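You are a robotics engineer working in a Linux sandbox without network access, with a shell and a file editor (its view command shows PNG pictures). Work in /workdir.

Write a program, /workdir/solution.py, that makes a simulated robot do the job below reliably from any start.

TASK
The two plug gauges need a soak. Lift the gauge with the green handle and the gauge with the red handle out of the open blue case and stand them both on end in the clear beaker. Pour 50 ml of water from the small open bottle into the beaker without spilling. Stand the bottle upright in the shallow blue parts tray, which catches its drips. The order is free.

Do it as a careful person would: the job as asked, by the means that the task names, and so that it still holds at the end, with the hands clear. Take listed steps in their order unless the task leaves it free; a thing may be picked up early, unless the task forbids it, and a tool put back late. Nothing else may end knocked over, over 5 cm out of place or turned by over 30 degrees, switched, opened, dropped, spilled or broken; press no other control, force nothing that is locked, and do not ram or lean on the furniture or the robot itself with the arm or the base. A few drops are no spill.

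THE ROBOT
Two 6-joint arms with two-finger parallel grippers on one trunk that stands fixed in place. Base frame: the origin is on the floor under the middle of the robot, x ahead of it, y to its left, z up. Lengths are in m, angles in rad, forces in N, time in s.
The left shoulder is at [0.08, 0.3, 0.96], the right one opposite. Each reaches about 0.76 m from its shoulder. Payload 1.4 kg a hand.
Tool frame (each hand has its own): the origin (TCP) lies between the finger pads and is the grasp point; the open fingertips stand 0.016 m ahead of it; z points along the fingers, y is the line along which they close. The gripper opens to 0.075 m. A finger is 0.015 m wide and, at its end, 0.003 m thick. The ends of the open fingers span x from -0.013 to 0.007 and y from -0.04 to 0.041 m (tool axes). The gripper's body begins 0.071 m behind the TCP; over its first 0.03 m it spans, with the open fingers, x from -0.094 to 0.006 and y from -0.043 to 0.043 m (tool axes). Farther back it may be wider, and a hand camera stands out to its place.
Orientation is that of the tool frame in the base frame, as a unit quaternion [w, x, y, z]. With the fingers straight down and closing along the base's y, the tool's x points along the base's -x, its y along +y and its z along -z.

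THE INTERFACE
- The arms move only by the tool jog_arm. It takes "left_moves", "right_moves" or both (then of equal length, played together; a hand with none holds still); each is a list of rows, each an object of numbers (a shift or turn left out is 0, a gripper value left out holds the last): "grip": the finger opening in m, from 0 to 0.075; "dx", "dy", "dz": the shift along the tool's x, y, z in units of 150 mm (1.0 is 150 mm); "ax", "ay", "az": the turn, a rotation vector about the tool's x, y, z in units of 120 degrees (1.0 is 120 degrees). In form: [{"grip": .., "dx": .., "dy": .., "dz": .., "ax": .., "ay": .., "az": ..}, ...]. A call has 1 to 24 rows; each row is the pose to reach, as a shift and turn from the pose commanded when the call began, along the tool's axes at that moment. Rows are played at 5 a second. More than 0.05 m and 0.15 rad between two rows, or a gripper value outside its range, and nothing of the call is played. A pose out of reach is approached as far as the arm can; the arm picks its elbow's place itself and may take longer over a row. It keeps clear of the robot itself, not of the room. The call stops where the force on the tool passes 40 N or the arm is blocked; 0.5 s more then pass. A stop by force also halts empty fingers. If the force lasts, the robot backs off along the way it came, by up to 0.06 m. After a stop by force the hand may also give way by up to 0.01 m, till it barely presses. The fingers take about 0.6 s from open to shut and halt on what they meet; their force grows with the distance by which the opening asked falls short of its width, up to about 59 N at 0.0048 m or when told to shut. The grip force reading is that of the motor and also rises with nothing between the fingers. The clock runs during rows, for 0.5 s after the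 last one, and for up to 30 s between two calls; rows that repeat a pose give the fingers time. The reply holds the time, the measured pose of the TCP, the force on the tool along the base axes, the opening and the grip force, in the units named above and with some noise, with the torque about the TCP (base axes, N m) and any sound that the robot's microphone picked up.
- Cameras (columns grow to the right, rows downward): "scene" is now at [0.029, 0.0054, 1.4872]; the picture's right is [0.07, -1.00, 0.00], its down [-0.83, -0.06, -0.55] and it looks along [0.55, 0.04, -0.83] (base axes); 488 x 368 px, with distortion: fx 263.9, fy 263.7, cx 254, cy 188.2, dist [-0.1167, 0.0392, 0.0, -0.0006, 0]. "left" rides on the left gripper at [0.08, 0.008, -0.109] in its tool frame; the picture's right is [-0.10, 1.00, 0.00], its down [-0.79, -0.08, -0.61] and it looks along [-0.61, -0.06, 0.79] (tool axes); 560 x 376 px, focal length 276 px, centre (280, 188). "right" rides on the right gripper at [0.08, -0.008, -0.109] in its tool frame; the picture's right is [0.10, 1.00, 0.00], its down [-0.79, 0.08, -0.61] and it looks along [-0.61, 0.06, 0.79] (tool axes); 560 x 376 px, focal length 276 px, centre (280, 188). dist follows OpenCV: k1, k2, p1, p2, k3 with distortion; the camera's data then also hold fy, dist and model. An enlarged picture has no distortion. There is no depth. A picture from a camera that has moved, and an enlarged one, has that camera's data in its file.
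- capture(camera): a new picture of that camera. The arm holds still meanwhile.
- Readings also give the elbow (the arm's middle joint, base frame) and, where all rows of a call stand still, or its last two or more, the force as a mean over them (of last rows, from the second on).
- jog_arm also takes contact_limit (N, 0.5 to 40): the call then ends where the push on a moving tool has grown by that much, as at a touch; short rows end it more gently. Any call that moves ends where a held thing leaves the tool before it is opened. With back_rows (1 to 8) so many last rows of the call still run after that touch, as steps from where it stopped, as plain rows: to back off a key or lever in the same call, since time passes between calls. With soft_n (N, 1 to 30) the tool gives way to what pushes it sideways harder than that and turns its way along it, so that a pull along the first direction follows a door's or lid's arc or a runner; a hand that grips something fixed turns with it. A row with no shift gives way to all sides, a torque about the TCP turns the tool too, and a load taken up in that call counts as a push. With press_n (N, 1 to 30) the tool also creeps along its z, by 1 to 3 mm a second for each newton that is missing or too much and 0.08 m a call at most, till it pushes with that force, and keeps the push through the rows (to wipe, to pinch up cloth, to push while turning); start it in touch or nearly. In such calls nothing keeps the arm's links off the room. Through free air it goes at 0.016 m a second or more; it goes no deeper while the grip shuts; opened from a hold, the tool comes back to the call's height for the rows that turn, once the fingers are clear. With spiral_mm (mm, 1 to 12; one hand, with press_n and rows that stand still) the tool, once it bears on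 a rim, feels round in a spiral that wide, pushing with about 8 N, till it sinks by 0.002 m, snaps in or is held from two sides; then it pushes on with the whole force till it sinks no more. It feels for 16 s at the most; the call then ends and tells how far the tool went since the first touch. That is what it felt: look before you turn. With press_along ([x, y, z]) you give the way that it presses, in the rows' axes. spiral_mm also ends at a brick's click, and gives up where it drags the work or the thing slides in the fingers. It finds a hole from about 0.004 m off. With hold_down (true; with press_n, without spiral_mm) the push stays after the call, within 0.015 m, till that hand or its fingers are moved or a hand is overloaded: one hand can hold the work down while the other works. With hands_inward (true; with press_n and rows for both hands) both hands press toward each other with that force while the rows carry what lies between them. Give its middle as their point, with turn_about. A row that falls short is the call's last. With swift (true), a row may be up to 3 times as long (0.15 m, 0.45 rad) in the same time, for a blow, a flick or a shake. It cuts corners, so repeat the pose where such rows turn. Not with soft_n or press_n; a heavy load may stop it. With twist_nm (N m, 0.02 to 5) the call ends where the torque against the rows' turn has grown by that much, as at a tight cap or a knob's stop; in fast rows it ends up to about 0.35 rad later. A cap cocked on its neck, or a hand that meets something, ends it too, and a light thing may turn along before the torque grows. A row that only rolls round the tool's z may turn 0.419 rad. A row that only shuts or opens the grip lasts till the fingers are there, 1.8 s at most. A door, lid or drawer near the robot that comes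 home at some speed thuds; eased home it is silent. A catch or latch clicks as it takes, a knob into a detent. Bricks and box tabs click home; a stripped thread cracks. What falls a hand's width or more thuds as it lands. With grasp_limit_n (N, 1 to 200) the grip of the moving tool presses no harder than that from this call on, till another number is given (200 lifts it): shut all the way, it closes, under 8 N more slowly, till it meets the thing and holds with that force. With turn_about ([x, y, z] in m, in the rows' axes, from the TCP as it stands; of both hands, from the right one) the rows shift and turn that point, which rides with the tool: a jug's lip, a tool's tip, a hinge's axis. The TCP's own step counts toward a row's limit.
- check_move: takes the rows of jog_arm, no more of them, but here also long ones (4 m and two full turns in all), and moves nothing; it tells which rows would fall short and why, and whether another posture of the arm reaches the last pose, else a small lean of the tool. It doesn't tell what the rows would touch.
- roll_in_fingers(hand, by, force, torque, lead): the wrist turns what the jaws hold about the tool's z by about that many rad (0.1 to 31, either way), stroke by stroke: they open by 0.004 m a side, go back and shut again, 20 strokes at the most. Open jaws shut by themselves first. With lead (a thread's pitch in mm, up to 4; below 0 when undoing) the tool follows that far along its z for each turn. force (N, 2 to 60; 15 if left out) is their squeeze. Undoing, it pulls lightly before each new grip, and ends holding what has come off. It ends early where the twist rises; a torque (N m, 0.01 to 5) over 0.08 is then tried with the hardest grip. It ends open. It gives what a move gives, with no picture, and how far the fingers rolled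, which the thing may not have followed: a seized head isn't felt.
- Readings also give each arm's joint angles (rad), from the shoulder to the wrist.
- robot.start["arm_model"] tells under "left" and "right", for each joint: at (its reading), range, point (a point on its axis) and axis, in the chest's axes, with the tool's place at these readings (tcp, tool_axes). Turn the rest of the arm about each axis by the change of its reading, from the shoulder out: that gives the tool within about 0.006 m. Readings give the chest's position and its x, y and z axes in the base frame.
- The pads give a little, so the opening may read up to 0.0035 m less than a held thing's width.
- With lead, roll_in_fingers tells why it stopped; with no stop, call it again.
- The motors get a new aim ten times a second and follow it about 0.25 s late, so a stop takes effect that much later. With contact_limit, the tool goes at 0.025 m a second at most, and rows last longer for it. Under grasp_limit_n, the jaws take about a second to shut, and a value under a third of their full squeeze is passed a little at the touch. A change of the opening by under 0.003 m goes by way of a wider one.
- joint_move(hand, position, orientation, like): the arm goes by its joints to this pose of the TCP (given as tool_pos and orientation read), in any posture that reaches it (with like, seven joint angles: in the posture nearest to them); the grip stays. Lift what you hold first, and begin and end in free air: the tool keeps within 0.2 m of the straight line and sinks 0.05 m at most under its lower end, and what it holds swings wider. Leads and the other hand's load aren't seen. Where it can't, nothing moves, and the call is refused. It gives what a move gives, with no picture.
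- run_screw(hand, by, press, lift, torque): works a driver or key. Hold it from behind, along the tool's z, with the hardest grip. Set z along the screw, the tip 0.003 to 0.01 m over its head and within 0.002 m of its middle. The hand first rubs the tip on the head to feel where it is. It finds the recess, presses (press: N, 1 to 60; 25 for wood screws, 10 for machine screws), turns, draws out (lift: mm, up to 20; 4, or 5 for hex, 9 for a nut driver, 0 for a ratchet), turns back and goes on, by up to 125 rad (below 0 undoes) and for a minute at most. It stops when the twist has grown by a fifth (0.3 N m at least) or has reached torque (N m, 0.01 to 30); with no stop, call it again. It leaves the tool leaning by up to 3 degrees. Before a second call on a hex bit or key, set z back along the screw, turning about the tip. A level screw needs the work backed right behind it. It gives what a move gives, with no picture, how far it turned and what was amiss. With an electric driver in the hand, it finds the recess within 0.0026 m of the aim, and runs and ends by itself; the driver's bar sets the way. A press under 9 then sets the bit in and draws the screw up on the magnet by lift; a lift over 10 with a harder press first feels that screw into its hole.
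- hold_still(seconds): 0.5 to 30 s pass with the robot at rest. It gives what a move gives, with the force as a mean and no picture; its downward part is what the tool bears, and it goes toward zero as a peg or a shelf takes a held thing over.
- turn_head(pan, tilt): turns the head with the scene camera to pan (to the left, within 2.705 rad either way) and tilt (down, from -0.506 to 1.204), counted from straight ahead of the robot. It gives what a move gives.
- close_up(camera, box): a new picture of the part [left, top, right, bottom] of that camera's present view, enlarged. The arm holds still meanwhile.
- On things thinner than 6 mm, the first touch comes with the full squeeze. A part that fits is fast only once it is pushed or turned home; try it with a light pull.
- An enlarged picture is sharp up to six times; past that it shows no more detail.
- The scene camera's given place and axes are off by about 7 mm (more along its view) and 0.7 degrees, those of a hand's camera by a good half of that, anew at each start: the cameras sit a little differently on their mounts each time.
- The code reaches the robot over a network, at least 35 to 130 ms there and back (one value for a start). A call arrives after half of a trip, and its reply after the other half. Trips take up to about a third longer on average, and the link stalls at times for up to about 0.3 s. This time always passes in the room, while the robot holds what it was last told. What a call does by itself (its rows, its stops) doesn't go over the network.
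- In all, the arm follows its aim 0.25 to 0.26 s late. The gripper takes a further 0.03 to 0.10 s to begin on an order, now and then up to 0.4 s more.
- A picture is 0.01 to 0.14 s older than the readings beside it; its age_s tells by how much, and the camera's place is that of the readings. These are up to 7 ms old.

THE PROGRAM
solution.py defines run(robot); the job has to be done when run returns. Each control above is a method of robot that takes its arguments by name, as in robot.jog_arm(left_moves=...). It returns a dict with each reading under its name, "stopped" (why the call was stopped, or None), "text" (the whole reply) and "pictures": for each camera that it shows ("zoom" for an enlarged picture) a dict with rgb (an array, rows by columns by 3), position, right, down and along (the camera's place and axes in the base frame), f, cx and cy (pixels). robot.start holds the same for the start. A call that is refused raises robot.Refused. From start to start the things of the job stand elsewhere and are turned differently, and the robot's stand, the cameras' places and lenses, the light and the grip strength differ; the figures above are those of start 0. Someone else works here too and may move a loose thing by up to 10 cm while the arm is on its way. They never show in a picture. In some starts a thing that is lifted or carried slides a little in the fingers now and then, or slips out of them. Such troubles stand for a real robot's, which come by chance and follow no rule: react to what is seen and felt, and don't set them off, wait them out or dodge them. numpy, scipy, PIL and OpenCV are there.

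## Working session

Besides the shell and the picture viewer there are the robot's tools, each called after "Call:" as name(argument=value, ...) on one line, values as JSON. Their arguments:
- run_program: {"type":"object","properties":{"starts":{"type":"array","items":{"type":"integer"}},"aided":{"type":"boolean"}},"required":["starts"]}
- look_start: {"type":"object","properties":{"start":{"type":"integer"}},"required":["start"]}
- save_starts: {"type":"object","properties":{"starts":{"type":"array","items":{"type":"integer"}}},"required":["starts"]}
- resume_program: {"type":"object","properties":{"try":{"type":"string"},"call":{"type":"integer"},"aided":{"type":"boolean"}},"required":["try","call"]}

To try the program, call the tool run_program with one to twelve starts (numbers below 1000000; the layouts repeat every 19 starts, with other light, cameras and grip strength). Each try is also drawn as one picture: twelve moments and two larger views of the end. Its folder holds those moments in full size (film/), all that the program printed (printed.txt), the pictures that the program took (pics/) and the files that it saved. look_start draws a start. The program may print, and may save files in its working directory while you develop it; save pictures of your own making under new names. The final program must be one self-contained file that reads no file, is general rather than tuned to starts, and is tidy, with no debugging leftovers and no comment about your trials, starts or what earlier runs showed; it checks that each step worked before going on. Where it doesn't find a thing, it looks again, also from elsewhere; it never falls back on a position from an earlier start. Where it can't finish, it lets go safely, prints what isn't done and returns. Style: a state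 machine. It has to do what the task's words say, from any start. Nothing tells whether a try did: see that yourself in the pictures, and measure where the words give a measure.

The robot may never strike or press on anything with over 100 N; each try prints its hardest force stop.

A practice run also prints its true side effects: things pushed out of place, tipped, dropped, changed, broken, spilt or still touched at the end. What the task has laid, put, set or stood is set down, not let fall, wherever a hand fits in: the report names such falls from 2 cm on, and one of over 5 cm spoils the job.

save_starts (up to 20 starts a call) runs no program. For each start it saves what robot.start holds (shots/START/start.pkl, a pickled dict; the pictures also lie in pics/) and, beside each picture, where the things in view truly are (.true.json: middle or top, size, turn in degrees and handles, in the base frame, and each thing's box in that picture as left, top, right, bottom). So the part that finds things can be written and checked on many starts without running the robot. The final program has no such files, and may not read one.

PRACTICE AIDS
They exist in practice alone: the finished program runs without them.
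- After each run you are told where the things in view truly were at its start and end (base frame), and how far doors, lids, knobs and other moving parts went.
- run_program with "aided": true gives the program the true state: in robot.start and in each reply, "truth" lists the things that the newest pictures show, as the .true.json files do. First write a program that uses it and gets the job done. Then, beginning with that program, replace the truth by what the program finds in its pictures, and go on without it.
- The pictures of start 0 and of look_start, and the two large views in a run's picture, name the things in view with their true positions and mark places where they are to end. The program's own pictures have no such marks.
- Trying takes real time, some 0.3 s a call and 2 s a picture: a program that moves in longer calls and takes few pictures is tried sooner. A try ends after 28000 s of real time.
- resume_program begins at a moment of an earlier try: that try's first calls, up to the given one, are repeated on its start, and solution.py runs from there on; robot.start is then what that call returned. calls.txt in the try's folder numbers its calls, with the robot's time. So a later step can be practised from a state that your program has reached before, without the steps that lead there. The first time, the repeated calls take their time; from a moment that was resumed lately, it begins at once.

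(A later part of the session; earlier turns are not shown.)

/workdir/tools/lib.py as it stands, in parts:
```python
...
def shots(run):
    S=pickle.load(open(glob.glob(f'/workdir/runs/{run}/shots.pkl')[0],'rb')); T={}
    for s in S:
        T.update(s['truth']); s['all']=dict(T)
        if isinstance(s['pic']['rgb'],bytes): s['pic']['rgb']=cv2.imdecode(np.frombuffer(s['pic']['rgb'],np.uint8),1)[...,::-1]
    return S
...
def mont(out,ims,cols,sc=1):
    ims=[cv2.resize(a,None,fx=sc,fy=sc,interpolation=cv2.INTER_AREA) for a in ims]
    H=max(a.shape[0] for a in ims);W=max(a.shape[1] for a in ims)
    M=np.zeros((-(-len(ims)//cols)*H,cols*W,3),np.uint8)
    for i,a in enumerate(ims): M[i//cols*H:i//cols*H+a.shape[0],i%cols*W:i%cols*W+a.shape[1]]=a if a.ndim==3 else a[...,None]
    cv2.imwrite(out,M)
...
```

```bash
cd /workdir && cat tools/lib.py tools/lg.sh src/dev.py && W=170 tools/lg.sh 029_start46 | tail -70
```

```text
import sys,glob,pickle,json,os,time
def _load(*parts):
    src=''.join(open(f'/workdir/src/{p}.py').read() for p in parts)
    exec(compile(src,'parts','exec'),globals())
_load(*[os.path.basename(f)[:-3] for f in sorted(glob.glob('/workdir/src/p[0-9]_*.py'))])
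np.set_printoptions(precision=4,suppress=True,linewidth=200)
def start_shot(k):
    s=pickle.load(open(f'/workdir/shots/{k}/start.pkl','rb'))
    t=json.load(open(glob.glob(f'/workdir/shots/{k}/pics/*scene*.true.json')[0]))
    return s,{x['name']:x for x in t['things']}
def shots(run):
    S=pickle.load(open(glob.glob(f'/workdir/runs/{run}/shots.pkl')[0],'rb')); T={}
    for s in S:
        T.update(s['truth']); s['all']=dict(T)
        if isinstance(s['pic']['rgb'],bytes): s['pic']['rgb']=cv2.imdecode(np.frombuffer(s['pic']['rgb'],np.uint8),1)[...,::-1]
    return S
def foot(T,n): return np.array([*T[n]['centre'][:2],0.88])
def tool_of(s):
    r=s['read']; c=s['cam']; w,x,y,z=r[c+'_orientation']
    return Pose(np.array(r[c+'_tool_pos']),Rotation.from_quat([x,y,z,w]).as_matrix())
def draw(view,pts,col=(0,255,255),img=None,sc=1):
    if img is None: img=cv2.resize(np.clip(view.rgb[...,::-1],0,255).astype(np.uint8),None,fx=sc,fy=sc,interpolation=cv2.INTER_CUBIC).copy()
    for u,v in view.project(np.reshape(pts,(-1,3))):
        if abs(u)<5000 and abs(v)<5000: cv2.circle(img,(int(((u+.5)*sc-.5)*16),int(((v+.5)*sc-.5)*16)),12,col,-1,cv2.LINE_AA,4)
    return img
def mont(out,ims,cols,sc=1):
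    ims=[cv2.resize(a,None,fx=sc,fy=sc,interpolation=cv2.INTER_AREA) for a in ims]
    H=max(a.shape[0] for a in ims);W=max(a.shape[1] for a in ims)
    M=np.zeros((-(-len(ims)//cols)*H,cols*W,3),np.uint8)
    for i,a in enumerate(ims): M[i//cols*H:i//cols*H+a.shape[0],i%cols*W:i%cols*W+a.shape[1]]=a if a.ndim==3 else a[...,None]
    cv2.imwrite(out,M)
def edges_of(view,image,outline,pose,reach,least):
    points,normals=np.hsplit(outline(view,pose),[3]); W=placed(points,pose); px=view.project(W)
    st=np.arange(-reach-3,reach+3.1,.25); s=px[:,None]+normals[:,None]*st[:,None]
    val=ndimage.map_coordinates(image,[s[...,1],s[...,0]],order=1,mode='nearest')
    f=-14*ndimage.gaussian_filter1d(val,4,axis=1,order=1,mode='nearest'); f[:,abs(st)>reach]=0
    b=np.argmax(f*(1-.4*abs(st)/reach),1); ok=(f.max(1)>least)&view.shows(W,2)
    return W[ok],normals[ok],(px+normals*st[b][:,None])[ok]
def beaker_axis(T):
    b=T['sample beaker']; return foot(T,'sample beaker')-0.002*level(b['yaw']+180)
def pnp(view,T,init=None,use='KBTCG'):
    import copy
    r,g,b=cv2.split(np.log(cv2.GaussianBlur(view.rgb,(0,0),.6)+8)); tint=np.clip(np.minimum((g-r)/.12-.35,(b-g)/.05+2.5),0,1)
    C=foot(T,'red plug gauge')+[.028,0,0] if 'blue gauge case' not in T else foot(T,'blue gauge case')
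    M=[]
    if 'K' in use: M+=[(-view.shade(),band_outline(FOOT_RING),standing(beaker_axis(T)),.1)]
    if 'B' in use: M+=[(view.paint('label'),label_outline,standing(foot(T,'small water bottle')),.3)]
    if 'T' in use and 'blue parts tray' in T: M+=[(tint,silhouette(TRAY),standing(foot(T,'blue parts tray'),T['blue parts tray']['yaw']),.3)]
    if 'C' in use: M+=[(view.paint('case'),silhouette(corners(CASE_SIZE,CASE_BOX)),standing(C),.3)]
    if 'G' in use: M+=[(view.paint(c),silhouette(HANDLE),Pose(np.array(T[c+' plug gauge']['centre'])+[0,.012,0],turn_about(UP,-90)),.3) for c in('red','green')]
    M=[m for m in M if relative(m[2].p,view.pose)[2]>0.08]
    v=copy.copy(view); p0=view.pose; x=np.zeros(6) if init is None else np.r_[0,0,0,init]
    def setp(x): v.pose=Pose(p0.p+x[:3],turn(x[3:])@p0.R)
    for reach in (14,8,5,3,2):
        setp(x); E=[edges_of(v,im,o,p,reach,l) for im,o,p,l in M]; W,N,P=(np.concatenate(e) for e in zip(*E))
        def res(x): setp(x); return np.r_[((v.project(W)-P)*N).sum(1)/max(reach/4,.7),x[:3]/.02]
        x=least_squares(res,x,loss='cauchy',x_scale=.01).x
    r=res(x); return v,x,(abs(r)<2).sum(),np.concatenate([placed(o(v,p)[:,:3],p) for im,o,p,l in M])
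class FakeRobot:
    Refused=RuntimeError
    def __init__(s,start): s.start=start
def fake(k):
    s,T=start_shot(k); link=Link(FakeRobot(s)); lay=Layout()
    if k==3: T['blue parts tray']['yaw']=T['blue parts tray']['yaw']
    lay.case=standing(foot(T,'red plug gauge')+[.028,0,0]); lay.beaker=standing(foot(T,'sample beaker')); lay.bottle=standing(foot(T,'small water bottle')); lay.tray=standing(foot(T,'blue parts tray'),T['blue parts tray']['yaw'])
    return s,T,Arm(link,'left'),Arm(link,'right'),lay
def hp(R): return f"{heading_of(R[:,2]):.0f}/{-math.degrees(math.asin(R[2,2])):.0f}"
def hv(s):
    v=View(s['pic']); tool=tool_of(s); err=Pose(*s['error']); true=Pose(tool.p+err.p,err.R@tool.R)
    v.pose=composed(true,shifted(seen_from(tool,v.pose),s['misfit'])); return v,true
def lay_of(s):
    lay=Layout()
    for k,p in s['lay'].items(): setattr(lay,k,p and Pose(*p))
    return lay
#!/bin/bash
# short log of runs
for d in "$@"; do for r in /workdir/runs/$d; do echo "#### $r"; grep -v "fit_rim\|fit_foot_ring\|fit_standing_bottle\|fit_held_bottle\|== survey\|fit_fingertips\|== right_b\|== pour\|== tip_b" $r/log.txt | sed 's/ stand the//; s/ gauge$//; s/case \[.*//' | cut -c1-${W:-175}; done; done


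# ---- development only
import pickle, time, traceback, functools
np.set_printoptions(precision=4,suppress=True,linewidth=200)
SHOTS=[]; TR={}; LOG=open('log.txt','w'); JOB=[None]
mm=lambda v:np.round(np.array(v,float)*1000,1)
def note(*a): print(f'[{len(SHOTS)} {JOB[0].link.readings["t"]:.0f}s]',*a,file=LOG,flush=True)
_call=Link.call
def call(self,name,**k):
    r=_call(self,name,**k)
    for t in r.get('truth',[]): TR[t['name']]=t
    if name in('capture','close_up'):
        pic=dict(list(r['pictures'].values())[0]); pic['rgb']=cv2.imencode('.png',pic['rgb'][...,::-1])[1].tobytes()
        j=JOB[0]; arm={'left':j.left,'right':j.right}.get(k['camera'])
        SHOTS.append(dict(tag=STATE[0],cam=k['camera'],zoom=name=='close_up',pic=pic,truth={t['name']:t for t in r.get('truth',[])},read={a:b for a,b in self.readings.items() if a not in('pictures','truth','text','arm_model')},
            rerr=tuple(j.right.error),misfit=arm and arm.camera.misfit.copy(),error=arm and tuple(arm.error),hb=j.held_bottle and tuple(j.held_bottle),hg=j.held_gauge and tuple(j.held_gauge),ml=j.ml,colour=j.colour,lay={a:b and tuple(b) for a,b in vars(j.layout).items()}))
    elif 'sound' in r['text'].lower() and name!='x':
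        note('SOUND',[l for l in r['text'].split('\n') if 'sound' in l.lower()])
    return r
Link.call=call
STATE=['']
def wrap(owner,name,after):
    f=getattr(owner,name) if owner else globals()[name]
    @functools.wraps(f)
    def g(*a,**k):
        r=f(*a,**k)
        try:
            t=after(r,*a,**k)
            if t is not None: note(name,t)
        except Exception as e: note(name,'note failed',repr(e))
        return r
    setattr(owner,name,g) if owner else globals().__setitem__(name,g)
def state(name):
    f=getattr(Job,name)
    def g(self):
        STATE[0]=name; note('==',name,self.task)
        try: return f(self)
        except Setback as e: note('SETBACK',e); raise
    setattr(Job,name,g)
for n in 'get_ready survey recover finish grip_bottle tip_bottle pour right_bottle stand_bottle put_bottle_back post_watch carry_gauge aim_gauge grip_anew seek_gauge grip_gauge lay_gauge stand_gauge'.split(): state(n)
def hp(R): return f"{heading_of(R[:,2]):.0f}/{-math.degrees(math.asin(R[2,2])):.0f}"
def tc(n): return np.array(TR[n]['centre']) if n in TR else np.full(3,np.nan)
def scene_off(): return np.r_[(JOB[0].layout.beaker.p-axis())[:2],0]
def axis(): return tc('sample beaker')-0.002*level(TR['sample beaker']['yaw']+180) if 'sample beaker' in TR else np.full(3,np.nan)
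def tr(n): t=TR.get(n); return t and f"true tilt {t['tilt']} z {t['foot_top_z']} at {mm(tc(n)-axis())[:2]}"
wrap(None,'fit_fingertips',lambda r,v,gap,tool:f'{r and mm(relative(r.p,tool))}')
wrap(None,'fit_rim',lambda r,*a:f'{r.pose.p[:2]} {r.share:.2f}' if r.share<0.6 else None)
wrap(None,'fit_standing_bottle',lambda r,*a:f'{r.pose.p[:2]} {r.share:.2f}' if r.share<0.55 else None)
wrap(None,'fit_near_bottle',lambda r,v,g,w:f'{r and mm(placed(.07*UP,r)-placed(.07*UP,g))} {r and r.R[:,2]}')
wrap(None,'fit_held_bottle',lambda r,v,g,sl:f'{mm((placed(.07*UP,r.pose)-placed(.07*UP,g))@JOB[0].left.pose.R)} {angle_between(r.pose.R[:,2],g.R[:,2]):.1f}deg {r.share:.2f} est-true {mm(placed(.07*UP,r.pose)-tc("small water bottle")-scene_off())} tilt {angle_between(r.pose.R[:,2],UP):.1f} {tr("small water bottle")}')
wrap(None,'fit_near_foot',lambda r,v,g:f'{r.share:.2f} el {90-angle_between(v.pose.p-g.p,g.R[:,2]):.0f}')
wrap(None,'fit_near_rim',lambda r,v,g:f'{r.share:.2f} el {90-angle_between(v.pose.p-placed(RIM[2]*UP,r.pose),r.pose.R[:,2]):.0f} rim off {mm(placed(RIM[2]*UP,r.pose)-placed(RIM[2]*UP,g))}')
wrap(None,'plan_watch',lambda r,*a:r and hp(r.R))
SH=[]
wrap(None,'spot_held_gauge',lambda r,*a:SH.append(round(r.share,2)))
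wrap(None,'cross_sights',lambda r,*a:f'shares {SH[-2:]} discord {mm(r[2])} lean {np.degrees(r[1][:2]).round(1)}')
wrap(Job,'sight_gauge',lambda r,j,w:f'{hp(j.right.pose.R)} by {mm(r)} error {mm(j.right.error.p)} {np.degrees(turn_vector(j.right.error.R)).round(1)} est-true {held_err(j.right)}')
wrap(Arm,'creep',lambda r,a,*p:f'off {mm(a.pose.p-p[-1].p)} lag {mm(a.pose.p-a.goal.p)} elbow {a.q[2]:.2f}')
def held_err(a):
    j=JOB[0]
    if a is j.right and j.held_gauge: return mm(placed([.013,0,0],composed(a.pose,j.held_gauge))-tc(j.colour+" plug gauge")-scene_off())
wrap(Arm,'learn_error',lambda r,a,*x:None if a.side=='right' else f'{mm(a.error.p)} {np.degrees(turn_vector(a.error.R)).round(1)} scene off {mm(scene_off())}')
wrap(None,'fit_foot_ring',lambda r,v,g:f'{mm(r.pose.p-JOB[0].layout.beaker.p)[:2]} {r.share:.2f} ml before {JOB[0].ml:.1f}'+(f' tilt {angle_between(composed(JOB[0].left.pose,JOB[0].held_bottle).R[:,2],UP):.1f}' if JOB[0].held_bottle else ''))
wrap(None,'plan_pour',lambda r,*a:r and f'{r.toward} {r.skew} {mm(r.lifts)} stream {mm(r.stream_room())}')
wrap(None,'plan_bottle_grip',lambda r,*a:r and hp(r[2].R))
def stand_note(r,a,lay,h,st,*x):
    if STATE[0]=='seek_gauge': return
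    if r is None: return 'None'
    d=r.way_down[-1]; P=placed(np.r_[gripper_points(.019)[gripper_points(.019)[:,2]>-.06],placed(GAUGE,h)],d)
    return f'{hp(d.R)} {hp(r.middle.R)[-3:]} {hp(r.high.R)[-3:]} score {mm(r.score)} room {mm(room_in_beaker(P-lay.beaker.p))} {[float(mm(room_from_gauge(o,P))) for o in st]} foot {mm((placed(GAUGE_FOOT,composed(d,h))-lay.beaker.p)@turn_about(UP,heading_of(d.R[:,2])))} lean {angle_between(d.R@h.R[:,0],-UP):.0f}'
wrap(None,'plan_gauge_stand',stand_note)
wrap(None,'plan_slant',lambda r,*a:r)
wrap(None,'plan_pick',lambda r,*a:r and STATE[0]=='grip_gauge' and f'{tuple(r.style)} {r[1:]}' or None)
wrap(None,'likeness',lambda r,*a:f'{r:.2f}' if r<0.75 else None)
wrap(None,'fit_lying_gauge',lambda r,v,c,g:f'{r.pose.p[:2]} {r.share:.2f} est-true {mm(r.pose.p-tc(c+" plug gauge"))}')
wrap(None,'fit_near_gauge',lambda r,v,c,g,w:f'{r and mm(r.p-g.p)} {r and round(heading_of(r.R[:,0]),1)}')
wrap(None,'fit_held_gauge',lambda r,v,c,g:f'{mm((r.pose.p-g.p)@g.R)} {angle_between(r.pose.R[:,0],g.R[:,0]):.1f}deg {r.share:.2f} end {mm(relative(placed([-.027,0,0],r.pose),JOB[0].right.pose))} slant {math.degrees(math.asin(r.pose.R[:,0]@JOB[0].right.pose.R[:,2])):.0f} est-true {mm(placed([.013,0,0],r.pose)-tc(c+" plug gauge")-scene_off())} lean {angle_between(r.pose.R[:,0],-UP):.0f} {tr(c+" plug gauge")}')
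wrap(None,'find_standing_gauge',lambda r,v,c,b,f:r and f'{c} foot {mm(placed(GAUGE_FOOT,r)-b.p)} top {mm(placed([-.027,0,0],r)-b.p)} lean {angle_between(r.R[:,0],-UP):.0f} est-true {mm(placed([.013,0,0],r)-tc(c+" plug gauge")-scene_off())} {tr(c+" plug gauge")}')
ZS=[]
_play=Arm.play
def play(self,*a,**k):
    _play(self,*a,**k); ZS.append(self.pose.p[2])
Arm.play=play
_ltt=Arm.lower_till_touch
def ltt(self,*a,**k):
    ZS[:]=[self.pose.p[2]]; lag=self.pose.p[2]-self.goal.p[2]; r=_ltt(self,*a,**k)
    note('lower_till_touch',f'{r} at {self.pose.p} lag {mm(lag)} pressing {mm(self.pose.p-self.goal.p)} steps {mm(-np.diff(ZS))}'); return r
Arm.lower_till_touch=ltt
wrap(Arm,'set_gap',lambda r,a,*x,**k:f'{a.side} {a.gap} short {mm(a.pose.p-a.goal.p)} beaker {axis()[:2]}')
wrap(Arm,'squeeze',lambda r,a,*x,**k:f'{a.side} {a.gap} short {mm(a.pose.p-a.goal.p)}')
wrap(Job,'inspect_beaker',lambda r,j:f'ml {j.ml:.1f} '+' '.join(f'{n} {p and p.p[:2].round(3)}' for n,p in vars(j.layout).items()))
def run(robot):
    j=JOB[0]=Job(robot)
    for t in robot.start.get('truth',[]): TR[t['name']]=t
    try:
        DEV(j); j.run()
    except Exception: traceback.print_exc(file=LOG); print('CRASH'); 
    finally: pickle.dump(SHOTS,open('shots.pkl','wb')); LOG.flush()
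def DEV(j): pass
[149 452s] == recover red
[153 454s] find_standing_gauge green foot [0.9 3.9 4. ] top [ 0.9  3.9 84. ] lean 0 est-true [ 3.2  0.  -0. ] true tilt 90 z [0.884, 0.964] at [-2.3  3.9]
[153 454s] inspect_beaker ml 48.8 
[153 454s] == seek_gauge red
[162 465s] fit_lying_gauge [ 0.5263 -0.005 ] 0.40 est-true [ 85.3 -78.  -34. ]
[162 465s] fit_lying_gauge [ 0.5836 -0.0463] 0.25 est-true [ 142.6 -119.3  -34. ]
[164 474s] fit_lying_gauge [0.4282 0.5148] 0.24 est-true [-12.8 441.8 -37.5]
[164 478s] SETBACK the red gauge is not to be seen
[164 478s] == recover red
[168 480s] find_standing_gauge green foot [-0.4  1.9  4. ] top [-0.4  1.9 84. ] lean 0 est-true [ 1.9 -1.9 -0. ] true tilt 90 z [0.884, 0.964] at [-2.3  3.9]
[168 480s] inspect_beaker ml 48.8 
[168 480s] == seek_gauge red
[177 499s] fit_lying_gauge [0.4291 0.5142] 0.25 est-true [-11.9 441.2 -37.5]
[177 499s] fit_lying_gauge [0.435  0.5042] 0.10 est-true [ -6.  431.2 -37.5]
[177 503s] SETBACK the red gauge is not to be seen
[177 503s] == recover red
[181 505s] find_standing_gauge green foot [0.9 3.9 4. ] top [ 0.9  3.9 84. ] lean 0 est-true [ 3.2  0.  -0. ] true tilt 90 z [0.884, 0.964] at [-2.3  3.9]
[181 505s] inspect_beaker ml 48.8 
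[181 505s] == seek_gauge red
[191 524s] fit_lying_gauge [0.5216 0.2087] 0.34 est-true [ 80.6 135.7 -37.5]
[192 524s] fit_lying_gauge [0.5216 0.2088] 0.36 est-true [ 80.6 135.8 -37.5]
[192 528s] SETBACK the red gauge is not to be seen
[192 528s] == recover red
[196 531s] find_standing_gauge green foot [-0.4  1.9  4. ] top [-0.4  1.9 84. ] lean 0 est-true [ 1.9 -1.9 -0. ] true tilt 90 z [0.884, 0.964] at [-2.3  3.9]
[196 531s] inspect_beaker ml 48.8 
[196 531s] == seek_gauge red
[204 542s] fit_lying_gauge [ 0.5311 -0.0087] 0.39 est-true [ 90.1 -81.7 -37.5]
[204 542s] fit_lying_gauge [ 0.586 -0.048] 0.21 est-true [ 145.  -121.   -37.5]
[206 550s] fit_lying_gauge [0.523  0.2074] 0.34 est-true [ 82.  134.4 -37.5]
[207 550s] fit_lying_gauge [0.4329 0.5105] 0.33 est-true [ -8.1 437.5 -37.5]
[207 554s] SETBACK the red gauge is not to be seen
[207 554s] == recover red
[211 557s] find_standing_gauge green foot [0.9 3.9 4. ] top [ 0.9  3.9 84. ] lean 0 est-true [ 3.2  0.  -0. ] true tilt 90 z [0.884, 0.964] at [-2.3  3.9]
[211 557s] inspect_beaker ml 48.8 
[211 557s] == seek_gauge red
[220 576s] fit_lying_gauge [0.5206 0.2087] 0.30 est-true [ 79.6 135.7 -37.5]
[221 576s] fit_lying_gauge [0.5205 0.209 ] 0.29 est-true [ 79.5 136.  -37.5]
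[222 576s] fit_lying_gauge [0.4321 0.513 ] 0.25 est-true [ -8.9 440.  -37.5]
[222 576s] fit_lying_gauge [0.4349 0.4994] 0.00 est-true [ -6.1 426.4 -37.5]
[222 581s] SETBACK the red gauge is not to be seen
[222 581s] == recover red
[226 583s] find_standing_gauge green foot [0.9 3.9 4. ] top [ 0.9  3.9 84. ] lean 0 est-true [ 3.2  0.  -0. ] true tilt 90 z [0.884, 0.964] at [-2.3  3.9]
[226 583s] inspect_beaker ml 48.8 
[226 583s] == seek_gauge red
[235 594s] fit_lying_gauge [ 0.5315 -0.0086] 0.38 est-true [ 90.5 -81.6 -37.5]
[235 594s] fit_lying_gauge [ 0.5885 -0.0497] 0.21 est-true [ 147.5 -122.7  -37.5]
[237 602s] fit_lying_gauge [0.5221 0.2067] 0.34 est-true [ 81.1 133.7 -37.5]
[238 602s] fit_lying_gauge [0.4303 0.5138] 0.25 est-true [-10.7 440.8 -37.5]
[238 606s] SETBACK the red gauge is not to be seen
[238 606s] == recover red
[242 609s] find_standing_gauge green foot [-0.4  1.9  4. ] top [-0.4  1.9 84. ] lean 0 est-true [ 1.9 -1.9 -0. ] true tilt 90 z [0.884, 0.964] at [-2.3  3.9]
[242 609s] inspect_beaker ml 48.8 
[242 609s] == seek_gauge red
[251 628s] fit_lying_gauge [0.521  0.2085] 0.33 est-true [ 80.  135.5 -37.5]
[252 628s] fit_lying_gauge [0.5211 0.2086] 0.33 est-true [ 80.1 135.6 -37.5]
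[253 628s] fit_lying_gauge [0.4334 0.5111] 0.34 est-true [ -7.6 438.1 -37.5]
[253 632s] SETBACK the red gauge is not to be seen
[253 632s] == recover red
[257 634s] find_standing_gauge green foot [-0.4  1.9  4. ] top [-0.4  1.9 84. ] lean 0 est-true [ 1.9 -1.9 -0. ] true tilt 90 z [0.884, 0.964] at [-2.3  3.9]
[257 634s] inspect_beaker ml 48.8 
[257 634s] == seek_gauge red
[266 653s] fit_lying_gauge [0.5219 0.2089] 0.35 est-true [ 80.9 135.9 -37.5]
[267 653s] fit_lying_gauge [0.4307 0.5117] 0.23 est-true [-10.3 438.7 -37.5]
[268 653s] fit_lying_gauge [0.5219 0.2089] 0.35 est-true [ 80.9 135.9 -37.5]
[268 658s] SETBACK the red gauge is not to be seen
[268 658s] == recover red
[272 660s] find_standing_gauge green foot [0.9 3.9 4. ] top [ 0.9  3.9 84. ] lean 0 est-true [ 3.2  0.  -0. ] true tilt 90 z [0.884, 0.964] at [-2.3  3.9]
[272 660s] inspect_beaker ml 48.8 
[272 660s] == finish look round
[272 660s] side left 70.38288725346946
```

View /workdir/runs/029_start46/film.png

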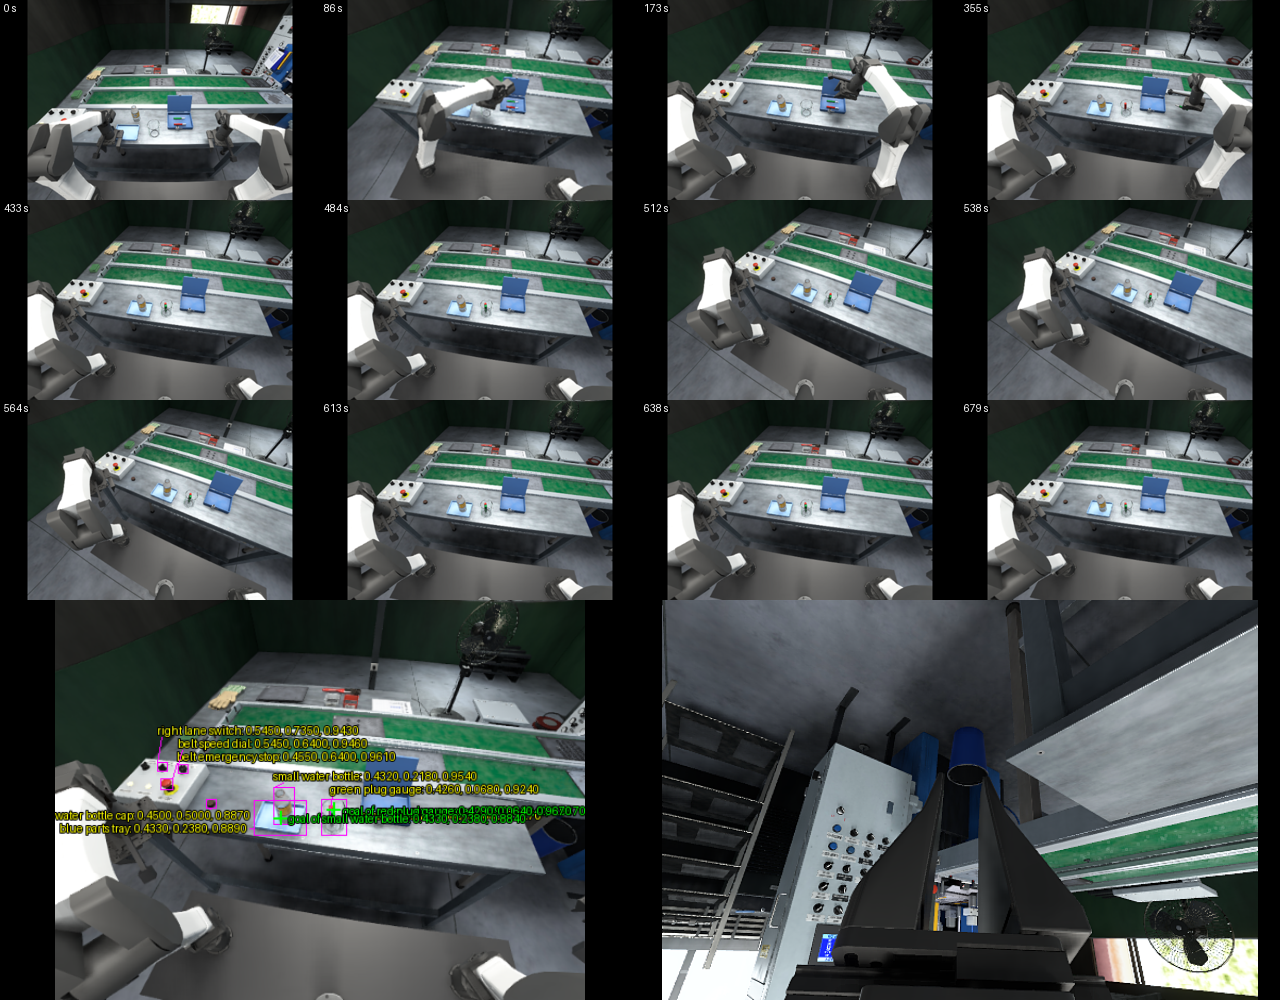

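```bash
cd /workdir && W=170 tools/lg.sh 029_start46 | grep -n "find_standing\|SETBACK" | head -8; echo; W=190 tools/lg.sh 029_start44 | sed -n '/== seek_gauge red/,$p' | head -90
```

```text
66:[100 286s] find_standing_gauge red foot [15.7  8.9  4. ] top [15.7  8.9 84. ] lean 0 est-true [ 3. -0. -0.] true tilt 90 z [0.884, 0.964] at [12.7  8.9]
74:[104 304s] SETBACK the gauge is not where it was
76:[108 311s] find_standing_gauge red foot [15.7  8.9  4. ] top [15.7  8.9 84. ] lean 0 est-true [ 3. -0. -0.] true tilt 90 z [0.884, 0.964] at [12.7  8.9]
121:[139 429s] find_standing_gauge green foot [-0.4  1.9  4. ] top [-0.4  1.9 84. ] lean 0 est-true [ 1.9 -1.9 -0. ] true tilt 90 z [0.884, 0.964] at [-2.3  3.9]
126:[149 452s] SETBACK the red gauge is not to be seen
128:[153 454s] find_standing_gauge green foot [0.9 3.9 4. ] top [ 0.9  3.9 84. ] lean 0 est-true [ 3.2  0.  -0. ] true tilt 90 z [0.884, 0.964] at [-2.3  3.9]
134:[164 478s] SETBACK the red gauge is not to be seen
136:[168 480s] find_standing_gauge green foot [-0.4  1.9  4. ] top [-0.4  1.9 84. ] lean 0 est-true [ 1.9 -1.9 -0. ] true tilt 90 z [0.884, 0.964] at [-2.3  3.9]

[67 162s] == seek_gauge red
[69 162s] fit_lying_gauge [ 0.4973 -0.1348] 0.97 est-true [ 6.3 15.2 -0. ]
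[70 162s] fit_lying_gauge [ 0.5486 -0.1348] 0.91 est-true [ 7.6 15.2 -0. ]
[70 162s] plan_slant 34
[70 162s] == grip_gauge red
[70 162s] plan_pick (0.02, -12, 0, 1) (np.float64(0.035), 0.023)
[72 180s] fit_near_gauge [-8.9  5.6 -6.7] -91.0
[73 182s] fit_near_gauge [ 0.1 -0.2 -5.5] -90.9
[73 184s] set_gap right 0.0231 short [-0.8 -0.2  2.4] beaker [ 0.4653 -0.0014]
[73 191s] lower_till_touch True at [ 0.4871 -0.1558  0.9002] lag -0.3 pressing [-1.  -0.2  7.7] steps [2.4 1.  2.7 3.5 0.2 0.2]
[73 193s] squeeze right 0.0136 short [-1.8 -0.8  7.3]
[74 194s] fit_held_gauge [9.4 0.  2.1] 1.1deg 0.12 end [-41.2   2.7  17. ] slant -12 est-true [-11.   -2.   29.9] lean 90 true tilt 17 z [0.889, 0.912] at [  24.7 -152.6]
[74 194s] == lay_gauge red
[74 196s] SETBACK the right arm stopped short: stopped in row 1 (right hand): the held thing left the tool; the commanded pose is now the measured one
[74 196s] == recover red
[78 204s] inspect_beaker ml 47.2 
[78 204s] == seek_gauge red
[80 204s] fit_lying_gauge [ 0.4882 -0.1392] 0.60 est-true [ 7.2 15.8 -0. ]
[81 204s] fit_lying_gauge [ 0.5504 -0.1348] 0.95 est-true [ 7.4 15.2 -0. ]
[81 204s] plan_slant 34
[81 204s] == grip_gauge red
[81 204s] plan_pick (-0.012, -12, 0, 1) (np.float64(0.053000000000000005), 0.019)
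[83 222s] fit_near_gauge [-8.4 -0.4 -4.6] -100.2
[84 224s] fit_near_gauge [-0.2  1.4 -5.4] -100.0
[84 226s] set_gap right 0.0214 short [1.4 0.9 7.7] beaker [ 0.4653 -0.0014]
[84 234s] lower_till_touch True at [ 0.4823 -0.1308  0.9   ] lag 2.5 pressing [ 1.7  1.7 10.5] steps [2.  3.  1.5 5.2 0.2 0.7 0.4]
[84 236s] squeeze right 0.0135 short [ 0.5  1.6 10.6]
[84 238s] SETBACK the right arm stopped short: stopped in row 6 (right hand): the held thing left the tool; the commanded pose is now the measured one
[84 238s] == recover red
[88 246s] inspect_beaker ml 47.2 
[88 246s] == seek_gauge red
[90 246s] fit_lying_gauge [ 0.4846 -0.1368] 0.54 est-true [ 6.6 15.2 -0. ]
[91 246s] fit_lying_gauge [ 0.5515 -0.1348] 0.95 est-true [ 7.5 15.2 -0. ]
[91 246s] plan_slant 34
[91 246s] == grip_gauge red
[91 246s] plan_pick (0.02, 0, 0, -1) (np.float64(0.035), 0.029)
[93 260s] fit_near_gauge [-4.7 -6.  -2.4] -97.2
[94 262s] fit_near_gauge [ 1.4 -1.   0.5] -97.2
[94 264s] set_gap right 0.0288 short [ 1.1 -0.2  3.5] beaker [ 0.4653 -0.0014]
[94 268s] lower_till_touch True at [ 0.4787 -0.1602  0.9231] lag 11.9 pressing [-0.5  0.4 20.6] steps [0.1 0.1 0.1]
[94 270s] squeeze right 0.0004 short [-4.2  1.6 20.2]
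[94 271s] set_gap right 0.0292 short [ 6.5  2.5 21.3] beaker [ 0.4653 -0.0014]
[94 271s] SETBACK the fingers missed the gauge's handle
[94 271s] == recover red
[98 278s] inspect_beaker ml 47.2 
[98 278s] == seek_gauge red
[100 278s] fit_lying_gauge [ 0.4911 -0.1415] 0.34 est-true [ 6.1  9.5 -0. ]
[103 278s] fit_lying_gauge [ 0.4904 -0.1466] 0.30 est-true [ 5.4  4.4 -0. ]
[105 278s] fit_lying_gauge [ 0.4906 -0.1466] 0.30 est-true [ 5.6  4.4 -0. ]
[107 284s] fit_lying_gauge [ 0.4936 -0.1346] 0.47 est-true [ 8.6 16.4 -0. ]
[108 284s] fit_lying_gauge [ 0.5616 -0.1332] 0.97 est-true [ 9.6 15.8 -0. ]
[108 284s] fit_lying_gauge [ 0.7069 -0.0495] 0.28 est-true [154.9  99.5  -0. ]
[108 284s] plan_slant 34
[108 284s] == grip_gauge red
[108 284s] plan_pick (0.02, -12, 0, -1) (np.float64(0.035), 0.029)
[110 296s] fit_near_gauge [-5.5 -3.4  4.2] -97.4
[110 298s] set_gap right 0.029 short [-1.7 -0.5 -3.2] beaker [ 0.4653 -0.0014]
[110 302s] lower_till_touch True at [ 0.4847 -0.1571  0.9162] lag 5.3 pressing [-0.7  1.1 13.4] steps [0.3 0.1 0.5]
[110 303s] squeeze right 0.0034 short [-2.6  2.5 13.5]
[110 304s] set_gap right 0.0283 short [ 5.2  2.9 14.2] beaker [ 0.4653 -0.0014]
[110 304s] SETBACK the fingers missed the gauge's handle
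[110 304s] == recover red
[114 312s] inspect_beaker ml 47.2 
[114 312s] == seek_gauge red
[118 312s] fit_lying_gauge [ 0.4964 -0.1447] 0.29 est-true [ 5.4  4.3 -0. ]
[120 312s] fit_lying_gauge [ 0.4964 -0.1447] 0.29 est-true [ 5.4  4.3 -0. ]
[125 339s] fit_lying_gauge [0.463  0.4377] 0.28 est-true [-28.  586.7  -3.5]
[125 344s] SETBACK the red gauge is not to be seen
[125 344s] == recover red
[129 347s] inspect_beaker ml 47.2 
[129 347s] == seek_gauge red
[133 347s] fit_lying_gauge [ 0.4964 -0.1449] 0.29 est-true [ 5.4  4.1 -0. ]
[135 347s] fit_lying_gauge [ 0.4964 -0.1449] 0.29 est-true [ 5.4  4.1 -0. ]
[140 370s] fit_lying_gauge [0.4604 0.4384] 0.20 est-true [-30.6 587.4  -3.5]
[140 370s] fit_lying_gauge [0.4656 0.4323] 0.14 est-true [-25.4 581.3  -3.5]
[140 374s] SETBACK the red gauge is not to be seen
[140 374s] == recover red
[144 377s] inspect_beaker ml 47.2 
[144 377s] == seek_gauge red
[148 377s] fit_lying_gauge [ 0.4965 -0.1448] 0.28 est-true [ 5.5  4.2 -0. ]
[150 377s] fit_lying_gauge [ 0.4965 -0.1449] 0.29 est-true [ 5.5  4.1 -0. ]
[152 385s] fit_lying_gauge [ 0.4984 -0.1438] 0.28 est-true [ 7.4  5.2 -0. ]
[156 399s] fit_lying_gauge [0.465  0.4402] 0.24 est-true [-26.  589.2  -3.5]
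[156 403s] SETBACK the red gauge is not to be seen
[156 403s] == recover red
[160 406s] inspect_beaker ml 47.2 
[160 406s] == seek_gauge red
[164 406s] fit_lying_gauge [ 0.4963 -0.1448] 0.29 est-true [ 5.3  4.2 -0. ]
[166 406s] fit_lying_gauge [ 0.4964 -0.1449] 0.29 est-true [ 5.4  4.1 -0. ]
[171 428s] fit_lying_gauge [0.4607 0.4387] 0.30 est-true [-30.3 587.7  -3.5]
```

```bash
cd /workdir && cat > /tmp/w1.py <<'E'
exec(open('/workdir/tools/lib.py').read())
ims=[]
def bgr(s): return np.ascontiguousarray(s['pic']['rgb'][...,::-1])
def tag(a,t):
    a=a.copy(); cv2.putText(a,t,(4,14),0,.45,(0,255,255),1); return a
for spec in sys.argv[2:]:
    run,idx=spec.split(':'); S=shots('029_start'+run if '_' not in run else run)
    for i in idx.split(','):
        s=S[int(i)]; ims.append(tag(bgr(s),f"{run}:{i} {s['tag']} {s['cam']}"))
mont('/workdir/view/a.png',ims,int(sys.argv[1]))
E
grep -n "SETBACK\|== \|SOUND" runs/029_start53/log.txt | cut -c1-150 | sed -n '1,60p'; grep -n "SETBACK\|== \|SOUND" runs/029_start54/log.txt | cut -c1-150 | sed -n '1,40p'
```

```text
1:[0 0s] == get_ready look round
8:[4 9s] == survey look round
11:[8 17s] == grip_bottle pour
18:[13 41s] == tip_bottle pour
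24:[19 58s] == pour pour
63:[57 124s] == right_bottle pour
64:[57 130s] == survey pour
67:[60 138s] == tip_bottle pour
71:[64 153s] == pour pour
199:[191 358s] == right_bottle pour
200:[191 363s] == survey pour
203:[194 371s] == stand_bottle stand the bottle
208:[199 384s] == survey stand the bottle
210:[203 390s] == seek_gauge stand the red gauge
214:[206 390s] == grip_gauge stand the red gauge
222:[210 422s] == lay_gauge stand the red gauge
223:[210 426s] SETBACK the right arm stopped short: stopped in row 11 (right hand): the held thing left the tool; the commanded pose is now the measur
224:[210 426s] == recover stand the red gauge
225:[210 427s] == survey look round
227:[214 431s] == seek_gauge stand the red gauge
231:[217 431s] == grip_gauge stand the red gauge
239:[221 462s] == lay_gauge stand the red gauge
243:[223 482s] == grip_gauge stand the red gauge
250:[225 497s] == post_watch stand the red gauge
254:[232 503s] == carry_gauge stand the red gauge
256:[232 515s] == aim_gauge stand the red gauge
261:[236 515s] == stand_gauge stand the red gauge
267:[239 531s] == survey stand the red gauge
270:[243 542s] == seek_gauge stand the green gauge
273:[245 542s] == grip_gauge stand the green gauge
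281:[249 574s] == lay_gauge stand the green gauge
282:[249 587s] SETBACK the right arm stopped short: stopped in row 22 (right hand): the held thing left the tool; the commanded pose is now the measur
283:[249 587s] == recover stand the green gauge
284:[249 588s] == survey look round
287:[253 594s] == seek_gauge stand the green gauge
294:[266 618s] SETBACK the green gauge is not to be seen
295:[266 618s] == recover stand the green gauge
296:[266 619s] == survey look round
299:[270 621s] == seek_gauge stand the green gauge
308:[284 646s] SETBACK the green gauge is not to be seen
309:[284 646s] == recover stand the green gauge
310:[284 647s] == survey look round
313:[288 648s] == seek_gauge stand the green gauge
320:[301 673s] SETBACK the green gauge is not to be seen
321:[301 673s] == recover stand the green gauge
322:[301 674s] == survey look round
325:[305 676s] == seek_gauge stand the green gauge
334:[318 702s] SETBACK the green gauge is not to be seen
335:[318 702s] == recover stand the green gauge
336:[318 703s] == survey look round
339:[322 704s] == seek_gauge stand the green gauge
348:[335 730s] SETBACK the green gauge is not to be seen
349:[335 730s] == recover stand the green gauge
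350:[335 731s] == survey look round
353:[339 732s] == seek_gauge stand the green gauge
362:[353 757s] SETBACK the green gauge is not to be seen
363:[353 757s] == recover stand the green gauge
364:[353 758s] == survey look round
367:[357 760s] == seek_gauge stand the green gauge
377:[371 784s] SETBACK the green gauge is not to be seen
1:[0 0s] == get_ready look round
8:[4 10s] == survey look round
11:[8 18s] == grip_bottle pour
18:[13 43s] == tip_bottle pour
24:[19 60s] == pour pour
71:[65 146s] == right_bottle pour
72:[65 152s] == survey pour
75:[68 160s] == stand_bottle stand the bottle
80:[73 178s] == survey stand the bottle
82:[77 184s] == seek_gauge stand the red gauge
87:[80 184s] == grip_gauge stand the red gauge
95:[84 216s] == lay_gauge stand the red gauge
99:[86 249s] == grip_gauge stand the red gauge
107:[89 274s] == post_watch stand the red gauge
111:[96 280s] == carry_gauge stand the red gauge
113:[96 286s] SETBACK the right arm stopped short: stopped in row 14 (right hand): the held thing left the tool; the commanded pose is now the measure
114:[96 286s] == recover stand the red gauge
115:[96 287s] == survey look round
117:[100 297s] == seek_gauge stand the red gauge
120:[108 310s] == grip_gauge stand the red gauge
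128:[112 334s] == lay_gauge stand the red gauge
129:[112 335s] SETBACK the right arm stopped short: stopped in row 1 (right hand): the held thing left the tool; the commanded pose is now the measure
130:[112 335s] == recover stand the red gauge
131:[112 336s] == survey look round
133:[116 346s] == seek_gauge stand the red gauge
135:[126 370s] SETBACK the red gauge is not to be seen
136:[126 370s] == recover stand the red gauge
137:[126 372s] == survey look round
139:[130 373s] == seek_gauge stand the red gauge
141:[139 397s] SETBACK the red gauge is not to be seen
142:[139 397s] == recover stand the red gauge
143:[139 398s] == survey look round
145:[143 399s] == seek_gauge stand the red gauge
146:[152 423s] SETBACK the red gauge is not to be seen
147:[152 423s] == recover stand the red gauge
148:[152 424s] == survey look round
150:[156 425s] == seek_gauge stand the red gauge
153:[166 449s] SETBACK the red gauge is not to be seen
154:[166 449s] == recover stand the red gauge
155:[166 450s] == survey look round
```

```bash
cd /workdir && python /tmp/w1.py 3 46:138,139 44:73,79,89,99,117,124 53:252 && W=190 tools/lg.sh 029_start53 | sed -n '/== seek_gauge green/,$p' | head -24;  W=190 tools/lg.sh 029_start54 | sed -n '/== carry_gauge red/,$p' | head -26
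```

```text
[243 542s] == seek_gauge green
[245 542s] fit_lying_gauge [ 0.5087 -0.1957] 0.95 est-true [11.7  3.3 -0. ]
[245 542s] plan_slant 34
[245 542s] == grip_gauge green
[245 542s] plan_pick (0.005, -12, 0, -1) (np.float64(0.035), 0.029)
[247 559s] fit_near_gauge [-14.1  12.4   2.7] -89.0
[248 562s] fit_near_gauge [ 0.5 -1.2  0.7] -88.8
[248 564s] set_gap right 0.0285 short [-0.8 -0.6  0.4] beaker [0.5305 0.0149]
[248 571s] lower_till_touch True at [ 0.4966 -0.1904  0.8997] lag -2.4 pressing [ 1.4 -0.5  5.9] steps [1.7 3.2 2.6 0.8 1.2 0.2]
[248 572s] squeeze right 0.0137 short [ 1.7 -0.2  5.7]
[249 574s] fit_held_gauge [ 0.7 -0.   0.3] 0.3deg 0.74 end [29.  -0.1 15.7] slant -12 est-true [-8.8  7.9  1.2] lean 90 true tilt 28 z [0.914, 0.933] at [ -36.5 -213.9]
[249 574s] == lay_gauge green
[249 587s] SETBACK the right arm stopped short: stopped in row 22 (right hand): the held thing left the tool; the commanded pose is now the measured one
[249 587s] == recover green
[253 594s] find_standing_gauge red foot [ 6.3 14.7  4. ] top [ 6.3 14.7 84. ] lean 0 est-true [-0.1 -0.4 -0. ] true tilt 90 z [0.884, 0.964] at [ 6.5 15.1]
[253 594s] inspect_beaker ml 50.6 
[253 594s] == seek_gauge green
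[257 594s] fit_lying_gauge [ 0.6466 -0.0025] 0.19 est-true [152.6 475.5   0.5]
[261 602s] fit_lying_gauge [0.6595 0.0135] 0.36 est-true [165.5 491.5   0.5]
[263 606s] fit_lying_gauge [ 0.4491 -0.404 ] 0.36 est-true [-44.9  74.    0.5]
[264 606s] fit_lying_gauge [ 0.5818 -0.0395] 0.30 est-true [ 87.8 438.5   0.5]
[264 606s] fit_lying_gauge [0.5897 0.0133] 0.17 est-true [ 95.7 491.3   0.5]
[266 614s] fit_lying_gauge [ 0.632 -0.028] 0.31 est-true [138.  450.    0.5]
[266 618s] SETBACK the green gauge is not to be seen
[96 280s] == carry_gauge red
[96 280s] plan_gauge_stand 53/34 /34 /22 score 18.0 room 6.6 [] foot [16.  -0.1 12. ] lean 0
[96 286s] SETBACK the right arm stopped short: stopped in row 14 (right hand): the held thing left the tool; the commanded pose is now the measured one
[96 286s] == recover red
[100 297s] inspect_beaker ml 53.0 
[100 297s] == seek_gauge red
[108 310s] fit_lying_gauge [ 0.4283 -0.4948] 0.49 est-true [ 5.3 -0.8  0.5]
[108 310s] plan_slant 34
[108 310s] == grip_gauge red
[108 310s] plan_pick (0.005, 0, 0, 1) (np.float64(0.035), 0.029)
[110 319s] fit_near_gauge [-7.4 -7.2 -3. ] 84.6
[111 320s] fit_near_gauge [ 0.2  0.7 -2.7] 84.8
[111 323s] set_gap right 0.0286 short [-1.  -1.1 -0.6] beaker [ 0.5526 -0.0104]
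[111 331s] lower_till_touch True at [ 0.4209 -0.4946  0.896 ] lag 2.1 pressing [-1.  -1.3  9. ] steps [ 3.8  3.2  5.5  0.7  0.8 -0.   0.1]
[111 332s] squeeze right 0.0133 short [-5.7  0.7  8.6]
[112 334s] fit_held_gauge [10.9 -0.   0.2] 1.6deg 0.34 end [-24.1  -0.5   9. ] slant 0 est-true [-31.9  20.5  26.5] lean 90 true tilt 29 z [0.88, 0.91] at [-114.6 -494.6]
[112 334s] == lay_gauge red
[112 335s] SETBACK the right arm stopped short: stopped in row 1 (right hand): the held thing left the tool; the commanded pose is now the measured one
[112 335s] == recover red
[116 346s] inspect_beaker ml 53.0 
[116 346s] == seek_gauge red
[126 366s] fit_lying_gauge [0.4081 0.3409] 0.26 est-true [-61.9 844.9   0.5]
[126 370s] SETBACK the red gauge is not to be seen
[126 370s] == recover red
[130 373s] inspect_beaker ml 53.0 
[130 373s] == seek_gauge red
```

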